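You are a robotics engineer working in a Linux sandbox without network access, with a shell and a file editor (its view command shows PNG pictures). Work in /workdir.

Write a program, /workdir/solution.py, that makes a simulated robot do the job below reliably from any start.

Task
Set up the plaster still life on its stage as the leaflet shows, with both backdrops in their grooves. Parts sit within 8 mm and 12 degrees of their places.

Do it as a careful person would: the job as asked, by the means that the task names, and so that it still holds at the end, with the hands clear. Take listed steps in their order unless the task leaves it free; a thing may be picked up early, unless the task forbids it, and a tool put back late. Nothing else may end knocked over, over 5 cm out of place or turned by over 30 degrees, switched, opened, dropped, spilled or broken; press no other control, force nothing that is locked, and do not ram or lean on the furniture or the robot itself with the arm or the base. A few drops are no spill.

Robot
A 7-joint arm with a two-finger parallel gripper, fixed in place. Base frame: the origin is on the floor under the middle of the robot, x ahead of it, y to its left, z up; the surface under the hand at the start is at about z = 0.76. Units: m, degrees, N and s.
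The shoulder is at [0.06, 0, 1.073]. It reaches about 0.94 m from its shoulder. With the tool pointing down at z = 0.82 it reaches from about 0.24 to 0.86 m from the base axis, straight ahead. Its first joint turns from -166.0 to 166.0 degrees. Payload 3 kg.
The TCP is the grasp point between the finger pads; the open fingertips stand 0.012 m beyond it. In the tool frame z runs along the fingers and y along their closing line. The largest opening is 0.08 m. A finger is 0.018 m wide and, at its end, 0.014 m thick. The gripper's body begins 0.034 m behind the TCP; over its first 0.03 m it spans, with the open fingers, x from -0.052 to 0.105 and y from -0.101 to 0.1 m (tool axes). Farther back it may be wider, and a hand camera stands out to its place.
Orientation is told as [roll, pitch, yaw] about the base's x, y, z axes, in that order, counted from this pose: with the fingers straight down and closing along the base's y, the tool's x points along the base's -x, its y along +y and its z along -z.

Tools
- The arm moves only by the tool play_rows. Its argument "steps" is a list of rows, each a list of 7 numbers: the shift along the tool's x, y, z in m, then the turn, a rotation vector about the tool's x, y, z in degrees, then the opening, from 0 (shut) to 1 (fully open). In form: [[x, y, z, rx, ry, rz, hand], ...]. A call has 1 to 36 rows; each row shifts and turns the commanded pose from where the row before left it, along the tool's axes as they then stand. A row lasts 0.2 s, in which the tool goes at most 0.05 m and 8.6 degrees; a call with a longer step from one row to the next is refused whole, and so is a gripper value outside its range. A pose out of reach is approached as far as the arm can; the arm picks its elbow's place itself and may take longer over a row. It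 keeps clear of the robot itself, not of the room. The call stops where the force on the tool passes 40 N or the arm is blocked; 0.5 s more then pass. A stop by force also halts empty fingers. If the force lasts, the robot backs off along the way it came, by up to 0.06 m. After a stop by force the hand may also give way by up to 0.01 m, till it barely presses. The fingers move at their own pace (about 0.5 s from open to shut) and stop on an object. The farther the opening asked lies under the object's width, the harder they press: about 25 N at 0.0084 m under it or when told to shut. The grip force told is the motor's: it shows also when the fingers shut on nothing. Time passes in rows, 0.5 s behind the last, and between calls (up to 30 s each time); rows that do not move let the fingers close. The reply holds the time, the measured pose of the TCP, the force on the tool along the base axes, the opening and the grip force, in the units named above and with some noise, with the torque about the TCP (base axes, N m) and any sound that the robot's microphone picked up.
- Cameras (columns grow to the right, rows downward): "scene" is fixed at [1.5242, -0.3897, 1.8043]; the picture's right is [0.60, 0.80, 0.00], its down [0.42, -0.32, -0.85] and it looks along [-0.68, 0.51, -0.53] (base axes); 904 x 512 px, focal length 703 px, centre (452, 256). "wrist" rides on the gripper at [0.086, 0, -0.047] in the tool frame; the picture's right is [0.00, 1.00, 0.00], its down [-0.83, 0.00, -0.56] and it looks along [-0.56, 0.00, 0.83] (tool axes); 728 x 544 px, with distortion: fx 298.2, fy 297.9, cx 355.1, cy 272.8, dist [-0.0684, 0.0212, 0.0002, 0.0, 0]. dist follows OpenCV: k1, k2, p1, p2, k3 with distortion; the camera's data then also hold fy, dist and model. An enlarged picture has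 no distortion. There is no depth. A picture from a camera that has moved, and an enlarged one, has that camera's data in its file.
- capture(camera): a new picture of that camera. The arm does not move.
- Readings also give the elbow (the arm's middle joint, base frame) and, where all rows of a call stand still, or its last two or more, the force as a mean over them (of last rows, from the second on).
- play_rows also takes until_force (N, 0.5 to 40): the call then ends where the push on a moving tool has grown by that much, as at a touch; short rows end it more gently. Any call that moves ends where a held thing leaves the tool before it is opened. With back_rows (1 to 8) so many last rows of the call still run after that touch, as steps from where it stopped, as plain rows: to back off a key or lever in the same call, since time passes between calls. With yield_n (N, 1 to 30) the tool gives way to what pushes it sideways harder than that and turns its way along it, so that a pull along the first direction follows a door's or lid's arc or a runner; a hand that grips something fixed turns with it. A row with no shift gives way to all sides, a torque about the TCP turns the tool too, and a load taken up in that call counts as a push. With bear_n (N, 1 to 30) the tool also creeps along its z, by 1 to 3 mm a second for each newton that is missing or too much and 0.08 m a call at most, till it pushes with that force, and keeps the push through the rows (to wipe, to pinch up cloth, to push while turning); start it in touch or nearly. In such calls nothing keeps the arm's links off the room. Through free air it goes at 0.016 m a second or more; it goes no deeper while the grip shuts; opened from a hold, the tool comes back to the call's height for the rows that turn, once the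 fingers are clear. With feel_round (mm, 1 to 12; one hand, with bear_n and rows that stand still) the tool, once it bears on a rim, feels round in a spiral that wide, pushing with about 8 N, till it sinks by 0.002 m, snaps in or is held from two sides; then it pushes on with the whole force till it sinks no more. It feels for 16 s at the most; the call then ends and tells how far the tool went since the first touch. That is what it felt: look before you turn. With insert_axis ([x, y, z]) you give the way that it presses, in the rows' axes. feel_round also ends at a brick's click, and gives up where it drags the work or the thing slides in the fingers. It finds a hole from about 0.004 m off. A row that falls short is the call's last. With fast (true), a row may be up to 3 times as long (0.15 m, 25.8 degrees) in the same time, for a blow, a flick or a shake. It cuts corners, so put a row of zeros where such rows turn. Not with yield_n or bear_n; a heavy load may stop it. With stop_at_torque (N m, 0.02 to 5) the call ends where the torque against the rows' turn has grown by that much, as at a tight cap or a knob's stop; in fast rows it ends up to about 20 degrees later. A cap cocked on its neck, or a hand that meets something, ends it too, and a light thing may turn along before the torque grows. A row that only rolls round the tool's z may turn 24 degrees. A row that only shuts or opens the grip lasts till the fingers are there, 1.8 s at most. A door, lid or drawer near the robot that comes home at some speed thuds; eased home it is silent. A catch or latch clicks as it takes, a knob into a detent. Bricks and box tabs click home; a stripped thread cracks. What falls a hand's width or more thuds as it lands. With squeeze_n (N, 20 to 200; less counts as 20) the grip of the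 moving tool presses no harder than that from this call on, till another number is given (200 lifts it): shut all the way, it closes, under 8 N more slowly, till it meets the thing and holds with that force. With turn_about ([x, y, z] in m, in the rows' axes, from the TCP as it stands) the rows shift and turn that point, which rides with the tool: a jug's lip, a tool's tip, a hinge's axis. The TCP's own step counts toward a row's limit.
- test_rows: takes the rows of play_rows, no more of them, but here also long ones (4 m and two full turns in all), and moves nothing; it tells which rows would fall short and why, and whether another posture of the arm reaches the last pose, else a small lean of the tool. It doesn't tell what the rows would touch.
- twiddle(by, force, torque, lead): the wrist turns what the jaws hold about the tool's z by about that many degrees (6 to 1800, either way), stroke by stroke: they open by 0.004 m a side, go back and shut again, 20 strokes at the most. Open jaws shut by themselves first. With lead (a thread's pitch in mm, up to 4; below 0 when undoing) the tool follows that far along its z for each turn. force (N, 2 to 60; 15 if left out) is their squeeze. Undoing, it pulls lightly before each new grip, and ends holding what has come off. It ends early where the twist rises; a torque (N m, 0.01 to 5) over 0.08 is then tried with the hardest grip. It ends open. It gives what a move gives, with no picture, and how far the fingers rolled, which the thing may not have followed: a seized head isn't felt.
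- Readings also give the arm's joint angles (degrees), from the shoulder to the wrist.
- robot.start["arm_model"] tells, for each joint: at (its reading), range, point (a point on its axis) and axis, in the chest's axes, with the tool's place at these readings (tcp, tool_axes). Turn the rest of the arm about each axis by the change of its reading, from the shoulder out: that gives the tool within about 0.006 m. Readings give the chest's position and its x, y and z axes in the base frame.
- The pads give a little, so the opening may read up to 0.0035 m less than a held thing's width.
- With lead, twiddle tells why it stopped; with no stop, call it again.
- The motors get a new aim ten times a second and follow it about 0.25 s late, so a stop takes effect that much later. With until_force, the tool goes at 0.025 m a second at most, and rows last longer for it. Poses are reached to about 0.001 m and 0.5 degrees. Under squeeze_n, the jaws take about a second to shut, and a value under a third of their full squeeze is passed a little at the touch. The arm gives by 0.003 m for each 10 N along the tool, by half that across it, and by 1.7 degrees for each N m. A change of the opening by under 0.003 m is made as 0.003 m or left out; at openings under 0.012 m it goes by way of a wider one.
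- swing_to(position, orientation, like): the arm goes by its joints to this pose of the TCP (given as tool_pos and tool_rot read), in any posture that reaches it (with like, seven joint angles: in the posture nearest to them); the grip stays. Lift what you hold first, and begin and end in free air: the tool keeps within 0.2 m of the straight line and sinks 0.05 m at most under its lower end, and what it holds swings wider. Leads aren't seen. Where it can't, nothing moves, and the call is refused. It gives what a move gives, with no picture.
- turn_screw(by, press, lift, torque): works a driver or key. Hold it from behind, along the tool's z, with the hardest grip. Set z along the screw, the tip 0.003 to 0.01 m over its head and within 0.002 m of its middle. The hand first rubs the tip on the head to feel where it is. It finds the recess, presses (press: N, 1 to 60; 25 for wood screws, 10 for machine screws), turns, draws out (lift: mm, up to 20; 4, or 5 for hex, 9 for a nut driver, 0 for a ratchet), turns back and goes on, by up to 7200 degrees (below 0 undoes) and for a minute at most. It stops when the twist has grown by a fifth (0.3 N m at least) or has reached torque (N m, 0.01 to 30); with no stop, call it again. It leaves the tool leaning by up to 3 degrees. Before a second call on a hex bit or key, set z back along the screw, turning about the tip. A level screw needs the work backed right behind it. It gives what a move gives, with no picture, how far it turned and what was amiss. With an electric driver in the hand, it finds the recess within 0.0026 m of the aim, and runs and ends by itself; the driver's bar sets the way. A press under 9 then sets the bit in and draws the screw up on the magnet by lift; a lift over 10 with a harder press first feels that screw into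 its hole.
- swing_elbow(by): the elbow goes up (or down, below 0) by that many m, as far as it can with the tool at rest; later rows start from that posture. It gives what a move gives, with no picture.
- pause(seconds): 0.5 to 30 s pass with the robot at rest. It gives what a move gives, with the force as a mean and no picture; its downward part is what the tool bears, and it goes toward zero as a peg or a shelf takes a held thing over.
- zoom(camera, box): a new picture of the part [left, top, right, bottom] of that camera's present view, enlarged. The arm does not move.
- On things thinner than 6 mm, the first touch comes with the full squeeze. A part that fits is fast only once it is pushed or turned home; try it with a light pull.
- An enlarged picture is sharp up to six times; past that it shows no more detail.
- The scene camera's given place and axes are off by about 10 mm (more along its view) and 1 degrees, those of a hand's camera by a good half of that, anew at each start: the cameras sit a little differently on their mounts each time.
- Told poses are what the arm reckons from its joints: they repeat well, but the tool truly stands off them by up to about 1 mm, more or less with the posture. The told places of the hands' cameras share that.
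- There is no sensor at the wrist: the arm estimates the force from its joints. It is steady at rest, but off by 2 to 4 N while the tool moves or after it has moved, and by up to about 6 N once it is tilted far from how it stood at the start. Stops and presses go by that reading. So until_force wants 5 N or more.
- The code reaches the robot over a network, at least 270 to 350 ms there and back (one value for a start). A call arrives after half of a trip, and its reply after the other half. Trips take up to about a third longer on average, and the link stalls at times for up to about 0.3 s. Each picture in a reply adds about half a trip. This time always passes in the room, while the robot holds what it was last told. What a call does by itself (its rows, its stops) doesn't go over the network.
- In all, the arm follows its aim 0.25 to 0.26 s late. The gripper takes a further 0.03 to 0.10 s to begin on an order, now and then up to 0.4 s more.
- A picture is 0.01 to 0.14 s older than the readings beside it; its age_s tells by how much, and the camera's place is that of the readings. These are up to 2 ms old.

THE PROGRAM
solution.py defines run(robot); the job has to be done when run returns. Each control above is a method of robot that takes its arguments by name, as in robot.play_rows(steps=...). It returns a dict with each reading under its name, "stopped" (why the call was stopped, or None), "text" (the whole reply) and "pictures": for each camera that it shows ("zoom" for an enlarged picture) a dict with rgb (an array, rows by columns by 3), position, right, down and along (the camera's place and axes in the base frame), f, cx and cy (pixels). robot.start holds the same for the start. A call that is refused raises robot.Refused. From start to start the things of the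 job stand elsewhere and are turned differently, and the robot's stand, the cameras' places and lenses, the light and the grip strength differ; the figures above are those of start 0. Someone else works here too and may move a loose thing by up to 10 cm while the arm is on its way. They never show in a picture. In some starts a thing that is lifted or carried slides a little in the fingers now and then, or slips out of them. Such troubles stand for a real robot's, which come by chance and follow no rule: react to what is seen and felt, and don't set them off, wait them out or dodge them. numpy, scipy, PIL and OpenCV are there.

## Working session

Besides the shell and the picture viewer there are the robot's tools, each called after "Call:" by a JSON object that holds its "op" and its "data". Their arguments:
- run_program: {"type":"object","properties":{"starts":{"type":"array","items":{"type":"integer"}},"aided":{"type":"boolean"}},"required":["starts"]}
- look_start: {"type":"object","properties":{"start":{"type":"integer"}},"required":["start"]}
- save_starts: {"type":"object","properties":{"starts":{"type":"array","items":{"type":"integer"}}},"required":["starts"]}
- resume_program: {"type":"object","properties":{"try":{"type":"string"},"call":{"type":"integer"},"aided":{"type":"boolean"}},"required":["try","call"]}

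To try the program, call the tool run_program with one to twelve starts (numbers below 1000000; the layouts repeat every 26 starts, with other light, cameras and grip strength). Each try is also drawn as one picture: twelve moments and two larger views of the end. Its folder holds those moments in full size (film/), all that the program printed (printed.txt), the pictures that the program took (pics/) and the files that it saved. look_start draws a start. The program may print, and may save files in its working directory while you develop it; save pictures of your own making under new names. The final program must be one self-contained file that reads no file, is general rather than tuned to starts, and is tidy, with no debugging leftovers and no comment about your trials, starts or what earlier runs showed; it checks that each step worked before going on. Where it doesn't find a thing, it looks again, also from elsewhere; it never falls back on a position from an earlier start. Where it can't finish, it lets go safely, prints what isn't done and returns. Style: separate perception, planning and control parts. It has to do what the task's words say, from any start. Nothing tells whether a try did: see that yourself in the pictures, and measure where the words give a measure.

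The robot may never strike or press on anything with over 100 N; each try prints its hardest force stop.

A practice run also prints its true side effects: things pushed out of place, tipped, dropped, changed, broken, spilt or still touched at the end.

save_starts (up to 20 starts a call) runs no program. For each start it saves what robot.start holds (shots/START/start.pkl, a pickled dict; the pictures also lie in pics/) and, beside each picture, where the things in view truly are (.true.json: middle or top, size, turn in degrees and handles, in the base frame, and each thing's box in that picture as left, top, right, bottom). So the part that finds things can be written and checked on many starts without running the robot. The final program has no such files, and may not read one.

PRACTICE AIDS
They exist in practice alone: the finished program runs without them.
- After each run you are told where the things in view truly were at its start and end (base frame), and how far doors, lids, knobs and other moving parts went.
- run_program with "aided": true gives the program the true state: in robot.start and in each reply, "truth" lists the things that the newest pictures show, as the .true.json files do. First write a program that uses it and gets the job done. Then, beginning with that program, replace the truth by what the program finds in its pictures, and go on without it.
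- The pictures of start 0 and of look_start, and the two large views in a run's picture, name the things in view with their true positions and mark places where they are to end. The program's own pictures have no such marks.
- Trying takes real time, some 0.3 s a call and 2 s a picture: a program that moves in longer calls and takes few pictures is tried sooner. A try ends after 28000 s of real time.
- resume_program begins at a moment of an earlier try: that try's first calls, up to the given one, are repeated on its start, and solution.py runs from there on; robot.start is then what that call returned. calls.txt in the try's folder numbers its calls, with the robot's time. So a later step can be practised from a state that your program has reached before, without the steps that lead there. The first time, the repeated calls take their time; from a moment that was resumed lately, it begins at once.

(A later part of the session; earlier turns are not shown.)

Call:
{"op": "run_program", "data": {"starts": [52,53,54,55,56,59,61,63,1,5,18,19], "aided": true}}

```text
start 52: the program ran to its end; ended at 389 s after 129 calls; force stops 0; side effects: none; picture: runs/027_start52/film.png
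truly, at the start (base frame, m): still-life stage middle [0.625, 0.501, 0.769], turned -75.0 degrees; wide backdrop middle [0.122, 0.567, 0.834], turned 6.0 degrees; narrow backdrop middle [0.248, 0.542, 0.834], turned 6.0 degrees; plaster cube middle [0.175, 0.434, 0.8], turned -19.0 degrees; plaster tube middle [0.017, 0.511, 0.81], turned 66.0 degrees; plaster cone middle [-0.044, 0.396, 0.771], turned 87.0 degrees; plaster ball middle [0.267, 0.448, 0.798], turned 104.0 degrees; plaster prism middle [0.139, 0.511, 0.802], turned -5.0 degrees
truly, at the end (base frame, m): still-life stage middle [0.623, 0.498, 0.769], turned -75.0 degrees; wide backdrop middle [0.696, 0.509, 0.836], turned 105.0 degrees; narrow backdrop middle [0.595, 0.602, 0.836], turned 15.0 degrees; plaster cube middle [0.175, 0.434, 0.8], turned -19.0 degrees; plaster tube middle [0.017, 0.511, 0.81], turned 66.0 degrees; plaster cone middle [-0.044, 0.396, 0.771], turned 87.0 degrees; plaster prism middle [0.139, 0.511, 0.802], turned -5.0 degrees; still-life leaflet middle [0.268, 0.74, 0.893], turned 0.0 degrees; cast board middle [0.175, 0.496, 0.768], turned 6.0 degrees; folding headphones middle [0.788, 0.768, 0.784], turned 0.0 degrees
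truly, parts that move: plain ear cup turns from 0 (shut) to 95 (open) degrees: 0 at the start, 0 to 0 on the way, 0 at the end; sharpener crank turns from 0 (shut) to 360 (open) degrees: 0 at the start, 0 to 0 on the way, 0 at the end; keyed ear cup turns from 0 (shut) to 95 (open) degrees: 0 at the start, 0 to 0 on the way, 0 at the end; eraser case lid turns from 0 (shut) to 120 (open) degrees: -0 at the start, -0 to -0 on the way, -0 at the end; headphones power key slides from 0 (shut) to 1 (open) mm: -0 at the start, -0 to -0 on the way, -0 at the end
Setback: the arm was stopped: dropped by the drill.
The still life is set up.

start 53: the program ran to its end; ended at 655 s after 174 calls; force stops 0; side effects: none; picture: runs/027_start53/film.png
truly, at the start (base frame, m): still-life stage middle [0.523, 0.591, 0.769], turned -146.0 degrees; wide backdrop middle [0.144, 0.664, 0.834], turned -3.0 degrees; narrow backdrop middle [0.265, 0.62, 0.834], turned -3.0 degrees; plaster cube middle [0.135, 0.464, 0.791], turned 93.0 degrees; plaster tube middle [-0.047, 0.582, 0.78], turned 92.0 degrees; plaster cone middle [-0.053, 0.525, 0.771], turned 28.0 degrees; plaster ball middle [0.251, 0.525, 0.798], turned -122.0 degrees; plaster prism middle [0.105, 0.545, 0.802], turned 128.0 degrees; cast board middle [0.185, 0.585, 0.768], turned -3.0 degrees
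truly, at the end (base frame, m): still-life stage middle [0.507, 0.572, 0.769], turned -147.0 degrees; wide backdrop middle [0.486, 0.544, 0.78], turned 32.0 degrees; narrow backdrop middle [0.264, 0.619, 0.834], turned -3.0 degrees; plaster cube middle [0.135, 0.464, 0.791], turned 92.0 degrees; plaster ball middle [0.251, 0.525, 0.798], turned -122.0 degrees; plaster prism middle [0.106, 0.545, 0.802], turned 128.0 degrees; plain ear cup middle [0.801, 0.83, 0.801], turned to 0.0 degrees (shut 0.0, open 95.0); folding headphones middle [0.788, 0.868, 0.784], turned 0.0 degrees
truly, parts that move: sharpener crank turns from 0 (shut) to 360 (open) degrees: 0 at the start, 0 to 0 on the way, 0 at the end; plain ear cup turns from 0 (shut) to 95 (open) degrees: 0 at the start, 0 to 0 on the way, 0 at the end; eraser case lid turns from 0 (shut) to 120 (open) degrees: -0 at the start, -0 to -0 on the way, -0 at the end; keyed ear cup turns from 0 (shut) to 95 (open) degrees: 0 at the start, 0 to 0 on the way, 0 at the end
Setback: the arm was stopped: dropped by the drill.
Setback: the wide backdrop slipped out of the fingers.
Setback: the wide backdrop slipped out of the fingers.
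Setback: the wide backdrop slipped out of the fingers.
Not done: wide backdrop, narrow backdrop.

start 54: the program ran to its end; ended at 327 s after 105 calls; force stops 0; side effects: none; picture: runs/027_start54/film.png
truly, at the start (base frame, m): still-life stage middle [0.44, 0.637, 0.769], turned -89.0 degrees; wide backdrop middle [-0.057, 0.733, 0.834], turned -4.0 degrees; narrow backdrop middle [0.063, 0.688, 0.834], turned -4.0 degrees; plaster cube middle [-0.013, 0.533, 0.792], turned -103.0 degrees; plaster tube middle [0.128, 0.736, 0.81], turned 69.0 degrees; plaster cone middle [-0.049, 0.67, 0.816], turned 169.0 degrees; plaster ball middle [0.1, 0.599, 0.795], turned -4.0 degrees; plaster prism middle [-0.156, 0.67, 0.802], turned 96.0 degrees; cast board middle [-0.017, 0.654, 0.768], turned -4.0 degrees
truly, at the end (base frame, m): still-life stage middle [0.44, 0.637, 0.769], turned -89.0 degrees; wide backdrop middle [0.514, 0.631, 0.836], turned -89.0 degrees; narrow backdrop middle [0.063, 0.687, 0.834], turned -4.0 degrees; plaster cube middle [-0.013, 0.533, 0.792], turned -103.0 degrees; plaster tube middle [0.128, 0.736, 0.81], turned 69.0 degrees; plaster cone middle [-0.049, 0.67, 0.816], turned 169.0 degrees; plaster ball middle [0.1, 0.599, 0.795], turned -4.0 degrees; plaster prism middle [-0.156, 0.67, 0.802], turned 96.0 degrees; still-life leaflet middle [0.118, 0.89, 0.893], turned 0.0 degrees; eraser case lid middle [0.37, 0.997, 0.787], turned to -0.0 degrees (shut 0.0, open 120.0); eraser case middle [0.37, 1.0, 0.773], turned 0.0 degrees; cast board middle [-0.017, 0.654, 0.768], turned -4.0 degrees; folding headphones middle [0.638, 0.918, 0.784], turned 0.0 degrees; plain ear cup middle [0.651, 0.88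, 0.801], turned to 0.0 degrees (shut 0.0, open 95.0)
truly, parts that move: sharpener crank turns from 0 (shut) to 360 (open) degrees: 0 at the start, 0 to 0 on the way, 0 at the end; plain ear cup turns from 0 (shut) to 95 (open) degrees: 0 at the start, 0 to 0 on the way, 0 at the end; keyed ear cup turns from 0 (shut) to 95 (open) degrees: 0 at the start, 0 to 0 on the way, 0 at the end; eraser case lid turns from 0 (shut) to 120 (open) degrees: -0 at the start, -0 to -0 on the way, -0 at the end
Setback: the arm was stopped: dropped by the drill.
The still life is set up.

start 55: the program ran to its end; ended at 3921 s after 1516 calls; force stops 0; side effects: none; picture: runs/027_start55/film.png
truly, at the start (base frame, m): still-life stage middle [0.517, 0.643, 0.769], turned 11.0 degrees; wide backdrop middle [0.123, 0.704, 0.834], turned -5.0 degrees; narrow backdrop middle [0.242, 0.656, 0.834], turned -5.0 degrees; plaster cube middle [0.117, 0.575, 0.8], turned -5.0 degrees; plaster tube middle [-0.044, 0.664, 0.78], turned -95.0 degrees; plaster cone middle [0.032, 0.55, 0.816], turned -129.0 degrees; plaster ball middle [0.384, 0.583, 0.782], turned -154.0 degrees; plaster prism middle [0.187, 0.543, 0.802], turned -125.0 degrees; cast board middle [0.161, 0.624, 0.768], turned -5.0 degrees
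truly, at the end (base frame, m): still-life stage middle [0.517, 0.643, 0.769], turned 11.0 degrees; wide backdrop middle [0.3, 0.775, 0.799], turned 0.0 degrees; narrow backdrop middle [0.252, 0.615, 0.834], turned -13.0 degrees; plaster cube middle [0.118, 0.554, 0.8], turned -13.0 degrees; plaster tube middle [-0.044, 0.664, 0.78], turned -95.0 degrees; plaster cone middle [0.029, 0.542, 0.816], turned -138.0 degrees; plaster ball middle [0.384, 0.583, 0.782], turned -154.0 degrees; plaster prism middle [0.182, 0.514, 0.802], turned -132.0 degrees; still-life leaflet middle [0.268, 0.89, 0.893], turned 0.0 degrees; cast board middle [0.168, 0.596, 0.768], turned -13.0 degrees; eraser case lid middle [0.52, 0.997, 0.787], turned to -0.0 degrees (shut 0.0, open 120.0)
truly, parts that move: sharpener crank turns from 0 (shut) to 360 (open) degrees: 0 at the start, 0 to 0 on the way, 0 at the end; eraser case lid turns from 0 (shut) to 120 (open) degrees: -0 at the start, -0 to -0 on the way, -0 at the end
Setback: the arm was stopped: dropped by the drill.
Setback: there is no way to move the wide backdrop.
Setback: there is no way to move the wide backdrop.
Setback: there is no way to move the wide backdrop.
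Not done: wide backdrop, narrow backdrop.

start 56: the program ran to its end; ended at 247 s after 83 calls; force stops 0; side effects: none; picture: runs/027_start56/film.png
truly, at the start (base frame, m): still-life stage middle [0.404, 0.604, 0.769], turned -173.0 degrees; wide backdrop middle [-0.026, 0.698, 0.834], turned 0.0 degrees; narrow backdrop middle [0.097, 0.66, 0.834], turned 0.0 degrees; plaster cube middle [-0.022, 0.538, 0.8], turned -4.0 degrees; plaster tube middle [0.212, 0.485, 0.78], turned 41.0 degrees; plaster cone middle [0.108, 0.491, 0.805], turned -177.0 degrees; plaster ball middle [0.25, 0.614, 0.782], turned 84.0 degrees; plaster prism middle [-0.198, 0.521, 0.781], turned -71.0 degrees
truly, at the end (base frame, m): still-life stage middle [0.404, 0.604, 0.769], turned -173.0 degrees; wide backdrop middle [0.405, 0.533, 0.836], turned 7.0 degrees; narrow backdrop middle [0.097, 0.663, 0.834], turned 0.0 degrees; plaster cube middle [-0.021, 0.537, 0.8], turned -4.0 degrees; plaster tube middle [0.212, 0.485, 0.78], turned 41.0 degrees; plaster cone middle [0.108, 0.491, 0.805], turned -177.0 degrees; plaster ball middle [0.26, 0.611, 0.782], turned 91.0 degrees; plaster prism middle [-0.198, 0.521, 0.781], turned -71.0 degrees; still-life leaflet middle [0.118, 0.84, 0.893], turned 0.0 degrees; cast board middle [0.019, 0.621, 0.768], turned 0.0 degrees; folding headphones middle [0.638, 0.868, 0.784], turned 0.0 degrees; plain ear cup middle [0.651, 0.83, 0.801], turned to 0.0 degrees (shut 0.0, open 95.0)
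truly, parts that move: plain ear cup turns from 0 (shut) to 95 (open) degrees: 0 at the start, 0 to 0 on the way, 0 at the end; sharpener crank turns from 0 (shut) to 360 (open) degrees: 0 at the start, 0 to 0 on the way, 0 at the end; keyed ear cup turns from 0 (shut) to 95 (open) degrees: 0 at the start, 0 to 0 on the way, 0 at the end; eraser case lid turns from 0 (shut) to 120 (open) degrees: -0 at the start, -0 to -0 on the way, -0 at the end
Setback: the arm was stopped: dropped by the drill.
The still life is set up.

start 59: the program ran to its end; ended at 415 s after 136 calls; force stops 0; side effects: none; picture: runs/027_start59/film.png
truly, at the start (base frame, m): still-life stage middle [0.54, 0.624, 0.769], turned 9.0 degrees; wide backdrop middle [0.124, 0.689, 0.834], turned -4.0 degrees; narrow backdrop middle [0.244, 0.642, 0.834], turned -4.0 degrees; plaster cube middle [0.059, 0.631, 0.8], turned 113.0 degrees; plaster tube middle [0.312, 0.724, 0.796], turned 68.0 degrees; plaster ball middle [0.274, 0.54, 0.798], turned -91.0 degrees; plaster prism middle [0.193, 0.528, 0.802], turned 60.0 degrees; cast board middle [0.163, 0.609, 0.768], turned -4.0 degrees
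truly, at the end (base frame, m): still-life stage middle [0.537, 0.625, 0.769], turned 9.0 degrees; wide backdrop middle [0.533, 0.699, 0.836], turned 9.0 degrees; narrow backdrop middle [0.242, 0.641, 0.834], turned -4.0 degrees; plaster cube middle [0.059, 0.631, 0.8], turned 113.0 degrees; plaster tube middle [0.307, 0.723, 0.794], turned 46.0 degrees; plaster cone middle [0.008, 0.494, 0.806], turned 100.0 degrees; plaster ball middle [0.273, 0.54, 0.798], turned -91.0 degrees; plaster prism middle [0.193, 0.528, 0.802], turned 60.0 degrees; still-life leaflet middle [0.267, 0.844, 0.893], turned 1.0 degrees; cast board middle [0.163, 0.609, 0.768], turned -4.0 degrees; eraser case lid middle [0.52, 0.947, 0.787], turned to -0.0 degrees (shut 0.0, open 120.0); eraser case middle [0.52, 0.95, 0.773], turned 0.0 degrees; white block eraser middle [0.43, 1.075, 0.77], turned 6.0 degrees; ruler middle [0.3, 1.12, 0.761], turned 88.0 degrees; wooden tool tray middle [0.47, 1.1, 0.769], turned 0.0 degrees
truly, parts that move: eraser case lid turns from 0 (shut) to 120 (open) degrees: -0 at the start, -0 to -0 on the way, -0 at the end; sharpener crank turns from 0 (shut) to 360 (open) degrees: 0 at the start, 0 to 0 on the way, 0 at the end; plain ear cup turns from 0 (shut) to 95 (open) degrees: 0 at the start, 0 to 0 on the way, 0 at the end; keyed ear cup turns from 0 (shut) to 95 (open) degrees: 0 at the start, 0 to 0 on the way, 0 at the end
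Setback: the arm was stopped: dropped by the drill.
Setback: the wide backdrop slipped out of the fingers.
The still life is set up.

start 61: the program ran to its end; ended at 291 s after 104 calls; force stops 0; side effects: none; picture: runs/027_start61/film.png
truly, at the start (base frame, m): still-life stage middle [0.702, 0.054, 0.769], turned -29.0 degrees; wide backdrop middle [0.525, 0.387, 0.834], turned -48.0 degrees; narrow backdrop middle [0.579, 0.27, 0.834], turned -48.0 degrees; plaster cube middle [0.486, 0.346, 0.8], turned 33.0 degrees; plaster tube middle [0.37, 0.495, 0.78], turned 42.0 degrees; plaster cone middle [0.315, 0.318, 0.805], turned 138.0 degrees; plaster ball middle [0.408, 0.264, 0.798], turned 175.0 degrees; plaster prism middle [0.497, 0.245, 0.802], turned -48.0 degrees; cast board middle [0.499, 0.303, 0.768], turned -48.0 degrees; still-life leaflet middle [0.713, 0.404, 0.893], turned -45.0 degrees; shavings tray middle [0.531, 0.6, 0.783], turned -45.0 degrees; sharpener crank middle [0.469, 0.663, 0.811], turned to 0.0 degrees (shut 0.0, open 360.0)
truly, at the end (base frame, m): still-life stage middle [0.701, 0.055, 0.769], turned -29.0 degrees; wide backdrop middle [0.745, 0.117, 0.836], turned -29.0 degrees; narrow backdrop middle [0.635, 0.238, 0.779], turned -50.0 degrees; plaster cube middle [0.485, 0.345, 0.8], turned 33.0 degrees; plaster tube middle [0.37, 0.495, 0.78], turned 42.0 degrees; plaster cone middle [0.314, 0.318, 0.805], turned 138.0 degrees; plaster ball middle [0.408, 0.264, 0.798], turned 175.0 degrees; plaster prism middle [0.497, 0.244, 0.802], turned -48.0 degrees; still-life leaflet middle [0.713, 0.404, 0.893], turned -45.0 degrees; cast board middle [0.498, 0.302, 0.768], turned -48.0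 degrees
truly, parts that move: sharpener crank turns from 0 (shut) to 360 (open) degrees: 0 at the start, 0 to 0 on the way, 0 at the end; eraser case lid turns from 0 (shut) to 120 (open) degrees: -0 at the start, -0 to -0 on the way, -0 at the end; plain ear cup turns from 0 (shut) to 95 (open) degrees: 0 at the start, 0 to 0 on the way, 0 at the end
Setback: the arm was stopped: dropped by the drill.
Setback: there is no way to move the narrow backdrop.
Setback: there is no way to move the narrow backdrop.
Setback: there is no way to move the narrow backdrop.
Not done: narrow backdrop.

start 63: the program ran to its end; ended at 326 s after 120 calls; force stops 0; side effects: none; picture: runs/027_start63/film.png
truly, at the start (base frame, m): still-life stage middle [0.655, 0.095, 0.769], turned 118.0 degrees; wide backdrop middle [0.429, 0.464, 0.834], turned -45.0 degrees; narrow backdrop middle [0.489, 0.35, 0.834], turned -45.0 degrees; plaster cube middle [0.269, 0.547, 0.784], turned -33.0 degrees; plaster tube middle [0.561, 0.341, 0.81], turned 120.0 degrees; plaster cone middle [0.315, 0.398, 0.816], turned 133.0 degrees; plaster ball middle [0.533, 0.191, 0.782], turned -100.0 degrees; plaster prism middle [0.378, 0.28, 0.802], turned 37.0 degrees; cast board middle [0.407, 0.378, 0.768], turned -45.0 degrees; still-life leaflet middle [0.642, 0.475, 0.893], turned -45.0 degrees; shavings tray middle [0.46, 0.671, 0.783], turned -45.0 degrees; sharpener crank middle [0.398, 0.733, 0.811], turned to 0.0 degrees (shut 0.0, open 360.0)
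truly, at the end (base frame, m): still-life stage middle [0.653, 0.095, 0.769], turned 117.0 degrees; wide backdrop middle [0.583, 0.068, 0.836], turned -63.0 degrees; narrow backdrop middle [0.704, -0.004, 0.836], turned -153.0 degrees; plaster cube middle [0.269, 0.547, 0.784], turned -33.0 degrees; plaster tube middle [0.56, 0.339, 0.81], turned 120.0 degrees; plaster cone middle [0.314, 0.397, 0.816], turned 132.0 degrees; plaster ball middle [0.532, 0.192, 0.782], turned -103.0 degrees; plaster prism middle [0.376, 0.279, 0.802], turned 37.0 degrees
truly, parts that move: sharpener crank turns from 0 (shut) to 360 (open) degrees: 0 at the start, 0 to 0 on the way, 0 at the end; eraser case lid turns from 0 (shut) to 120 (open) degrees: -0 at the start, -0 to -0 on the way, -0 at the end; plain ear cup turns from 0 (shut) to 95 (open) degrees: 0 at the start, 0 to 0 on the way, 0 at the end; keyed ear cup turns from 0 (shut) to 95 (open) degrees: 0 at the start, 0 to 0 on the way, 0 at the end
Setback: the arm was stopped: dropped by the drill.
The still life is set up.

start 1: the program ran to its end; ended at 611 s after 156 calls; force stops 0; side effects: none; picture: runs/027_start1/film.png
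truly, at the start (base frame, m): still-life stage middle [0.523, 0.591, 0.769], turned -146.0 degrees; wide backdrop middle [0.144, 0.664, 0.834], turned -3.0 degrees; narrow backdrop middle [0.265, 0.62, 0.834], turned -3.0 degrees; plaster cube middle [0.135, 0.464, 0.791], turned 93.0 degrees; plaster tube middle [-0.047, 0.582, 0.78], turned 92.0 degrees; plaster cone middle [-0.053, 0.525, 0.771], turned 28.0 degrees; plaster ball middle [0.251, 0.525, 0.798], turned -122.0 degrees; plaster prism middle [0.105, 0.545, 0.802], turned 128.0 degrees
truly, at the end (base frame, m): still-life stage middle [0.509, 0.573, 0.769], turned -146.0 degrees; wide backdrop middle [0.142, 0.695, 0.791], turned 0.0 degrees; narrow backdrop middle [0.265, 0.619, 0.834], turned -3.0 degrees; plaster cube middle [0.135, 0.464, 0.791], turned 92.0 degrees; plaster tube middle [-0.047, 0.582, 0.78], turned 92.0 degrees; plaster cone middle [-0.053, 0.525, 0.771], turned 28.0 degrees; plaster ball middle [0.251, 0.525, 0.798], turned -122.0 degrees; plaster prism middle [0.105, 0.545, 0.802], turned 128.0 degrees; cast board middle [0.185, 0.585, 0.768], turned -3.0 degrees; still-life leaflet middle [0.268, 0.84, 0.893], turned 0.0 degrees
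truly, parts that move: sharpener crank turns from 0 (shut) to 360 (open) degrees: 0 at the start, 0 to 0 on the way, 0 at the end; plain ear cup turns from 0 (shut) to 95 (open) degrees: 0 at the start, 0 to 0 on the way, 0 at the end; eraser case lid turns from 0 (shut) to 120 (open) degrees: -0 at the start, -0 to -0 on the way, -0 at the end; keyed ear cup turns from 0 (shut) to 95 (open) degrees: 0 at the start, 0 to 0 on the way, 0 at the end
Setback: the arm was stopped: dropped by the drill.
Setback: there is no way to move the wide backdrop.
Setback: there is no way to move the wide backdrop.
Setback: there is no way to move the wide backdrop.
Not done: wide backdrop, narrow backdrop.

start 5: the program ran to its end; ended at 634 s after 188 calls; force stops 0; side effects: none; picture: runs/027_start5/film.png
truly, at the start (base frame, m): still-life stage middle [0.577, 0.605, 0.769], turned 175.0 degrees; wide backdrop middle [0.175, 0.681, 0.834], turned 0.0 degrees; narrow backdrop middle [0.298, 0.643, 0.834], turned 0.0 degrees; plaster cube middle [0.18, 0.553, 0.8], turned 0.0 degrees; plaster tube middle [0.072, 0.627, 0.81], turned 86.0 degrees; plaster cone middle [0.087, 0.553, 0.816], turned -33.0 degrees; plaster ball middle [0.325, 0.545, 0.798], turned -92.0 degrees; plaster prism middle [0.25, 0.532, 0.802], turned -119.0 degrees; cast board middle [0.22, 0.605, 0.768], turned 0.0 degrees
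truly, at the end (base frame, m): still-life stage middle [0.571, 0.595, 0.769], turned 175.0 degrees; wide backdrop middle [0.556, 0.526, 0.836], turned -5.0 degrees; narrow backdrop middle [0.667, 0.693, 0.776], turned -88.0 degrees; plaster cube middle [0.18, 0.553, 0.8], turned 0.0 degrees; plaster tube middle [0.072, 0.627, 0.81], turned 86.0 degrees; plaster cone middle [0.087, 0.553, 0.816], turned -33.0 degrees; plaster ball middle [0.325, 0.544, 0.798], turned -92.0 degrees; plaster prism middle [0.25, 0.531, 0.802], turned -119.0 degrees; still-life leaflet middle [0.318, 0.84, 0.893], turned 0.0 degrees; eraser case lid middle [0.57, 0.947, 0.787], turned to -0.0 degrees (shut 0.0, open 120.0); eraser case middle [0.57, 0.95, 0.773], turned 0.0 degrees; folding headphones middle [0.838, 0.868, 0.784], turned 0.0 degrees; plain ear cup middle [0.851, 0.83, 0.801], turned to 0.0 degrees (shut 0.0, open 95.0); headphones power key middle [0.839, 0.902, 0.831], slid to -0.0 (shut 0.0, open 0.001); keyed ear cup middle [0.829, 0.922, 0.8], turned to 0.0 degrees (shut 0.0, open 95.0); cast board middle [0.22, 0.604, 0.768], turned 0.0 degrees
truly, parts that move: sharpener crank turns from 0 (shut) to 360 (open) degrees: 0 at the start, 0 to 0 on the way, 0 at the end; eraser case lid turns from 0 (shut) to 120 (open) degrees: -0 at the start, -0 to -0 on the way, -0 at the end; plain ear cup turns from 0 (shut) to 95 (open) degrees: 0 at the start, 0 to 0 on the way, 0 at the end; keyed ear cup turns from 0 (shut) to 95 (open) degrees: 0 at the start, 0 to 0 on the way, 0 at the end; headphones power key slides from 0 (shut) to 1 (open) mm: -0 at the start, -0 to -0 on the way, -0 at the end
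Setback: the arm was stopped: dropped by the drill.
Setback: there is no way to move the narrow backdrop.
Setback: there is no way to move the narrow backdrop.
Setback: there is no way to move the narrow backdrop.
Not done: narrow backdrop.

start 18: the program ran to its end; ended at 583 s after 168 calls; force stops 0; side effects: sl back on the floor; picture: runs/027_start18/film.png
truly, at the start (base frame, m): still-life stage middle [0.48, 0.685, 0.769], turned -167.0 degrees; wide backdrop middle [0.082, 0.764, 0.834], turned 6.0 degrees; narrow backdrop middle [0.208, 0.739, 0.834], turned 6.0 degrees; plaster cube middle [0.141, 0.638, 0.8], turned 105.0 degrees; plaster tube middle [0.035, 0.687, 0.81], turned -1.0 degrees; plaster cone middle [0.021, 0.597, 0.816], turned -84.0 degrees; plaster ball middle [0.29, 0.681, 0.798], turned -173.0 degrees; plaster prism middle [0.101, 0.707, 0.802], turned 24.0 degrees; cast board middle [0.134, 0.693, 0.768], turned 6.0 degrees
truly, at the end (base frame, m): still-life stage middle [0.467, 0.657, 0.769], turned -169.0 degrees; narrow backdrop middle [0.208, 0.739, 0.834], turned 6.0 degrees; plaster cube middle [0.141, 0.638, 0.8], turned 105.0 degrees; plaster tube middle [0.035, 0.687, 0.81], turned -1.0 degrees; plaster cone middle [0.021, 0.597, 0.816], turned -84.0 degrees; plaster ball middle [0.328, 0.579, 0.782], turned -140.0 degrees; plaster prism middle [0.101, 0.707, 0.802], turned 24.0 degrees; cast board middle [0.134, 0.693, 0.768], turned 6.0 degrees; still-life leaflet middle [0.218, 0.94, 0.893], turned 0.0 degrees; shavings tray middle [-0.049, 0.95, 0.783], turned 0.0 degrees; sharpener crank middle [-0.137, 0.95, 0.811], turned to 0.0 degrees (shut 0.0, open 360.0)
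truly, parts that move: sharpener crank turns from 0 (shut) to 360 (open) degrees: 0 at the start, 0 to 0 on the way, 0 at the end; eraser case lid turns from 0 (shut) to 120 (open) degrees: -0 at the start, -0 to -0 on the way, -0 at the end; plain ear cup turns from 0 (shut) to 95 (open) degrees: 0 at the start, 0 to 0 on the way, 0 at the end
Setback: the arm was stopped: dropped by the drill.
Gave up: the wide backdrop was not found.
Not done: wide backdrop, narrow backdrop.

start 19: the program ran to its end; ended at 1090 s after 323 calls; force stops 0; side effects: none; picture: runs/027_start19/film.png
truly, at the start (base frame, m): still-life stage middle [0.653, 0.541, 0.769], turned 14.0 degrees; wide backdrop middle [0.219, 0.644, 0.834], turned 2.0 degrees; narrow backdrop middle [0.343, 0.609, 0.834], turned 2.0 degrees; plaster cube middle [0.227, 0.579, 0.8], turned -102.0 degrees; plaster tube middle [0.148, 0.578, 0.81], turned 2.0 degrees; plaster cone middle [0.207, 0.4, 0.771], turned 12.0 degrees; plaster ball middle [0.134, 0.402, 0.782], turned 8.0 degrees; plaster prism middle [0.302, 0.487, 0.802], turned 20.0 degrees; cast board middle [0.266, 0.569, 0.768], turned 2.0 degrees
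truly, at the end (base frame, m): still-life stage middle [0.64, 0.531, 0.769], turned 15.0 degrees; wide backdrop middle [0.219, 0.646, 0.834], turned 2.0 degrees; narrow backdrop middle [0.495, 0.646, 0.772], turned 8.0 degrees; plaster cube middle [0.227, 0.577, 0.8], turned -102.0 degrees; plaster tube middle [0.148, 0.576, 0.81], turned 2.0 degrees; plaster cone middle [0.207, 0.4, 0.771], turned 12.0 degrees; plaster ball middle [0.134, 0.402, 0.782], turned 8.0 degrees; plaster prism middle [0.302, 0.485, 0.802], turned 20.0 degrees; cast board middle [0.266, 0.567, 0.768], turned 2.0 degrees; sharpener crank middle [-0.037, 0.8, 0.811], turned to 0.0 degrees (shut 0.0, open 360.0); shavings tray middle [0.051, 0.8, 0.783], turned 0.0 degrees; still-life leaflet middle [0.314, 0.804, 0.893], turned 4.0 degrees
truly, parts that move: plain ear cup turns from 0 (shut) to 95 (open) degrees: 0 at the start, 0 to 0 on the way, 0 at the end; sharpener crank turns from 0 (shut) to 360 (open) degrees: 0 at the start, 0 to 0 on the way, 0 at the end; eraser case lid turns from 0 (shut) to 120 (open) degrees: -0 at the start, -0 to -0 on the way, -0 at the end; keyed ear cup turns from 0 (shut) to 95 (open) degrees: 0 at the start, 0 to 0 on the way, 0 at the end; headphones power key slides from 0 (shut) to 1 (open) mm: -0 at the start, -0 to -0 on the way, -0 at the end
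Setback: the arm was stopped: dropped by the drill.
Setback: the narrow backdrop slipped out of the fingers.
Gave up: the narrow backdrop was not found.
Not done: wide backdrop, narrow backdrop.
```

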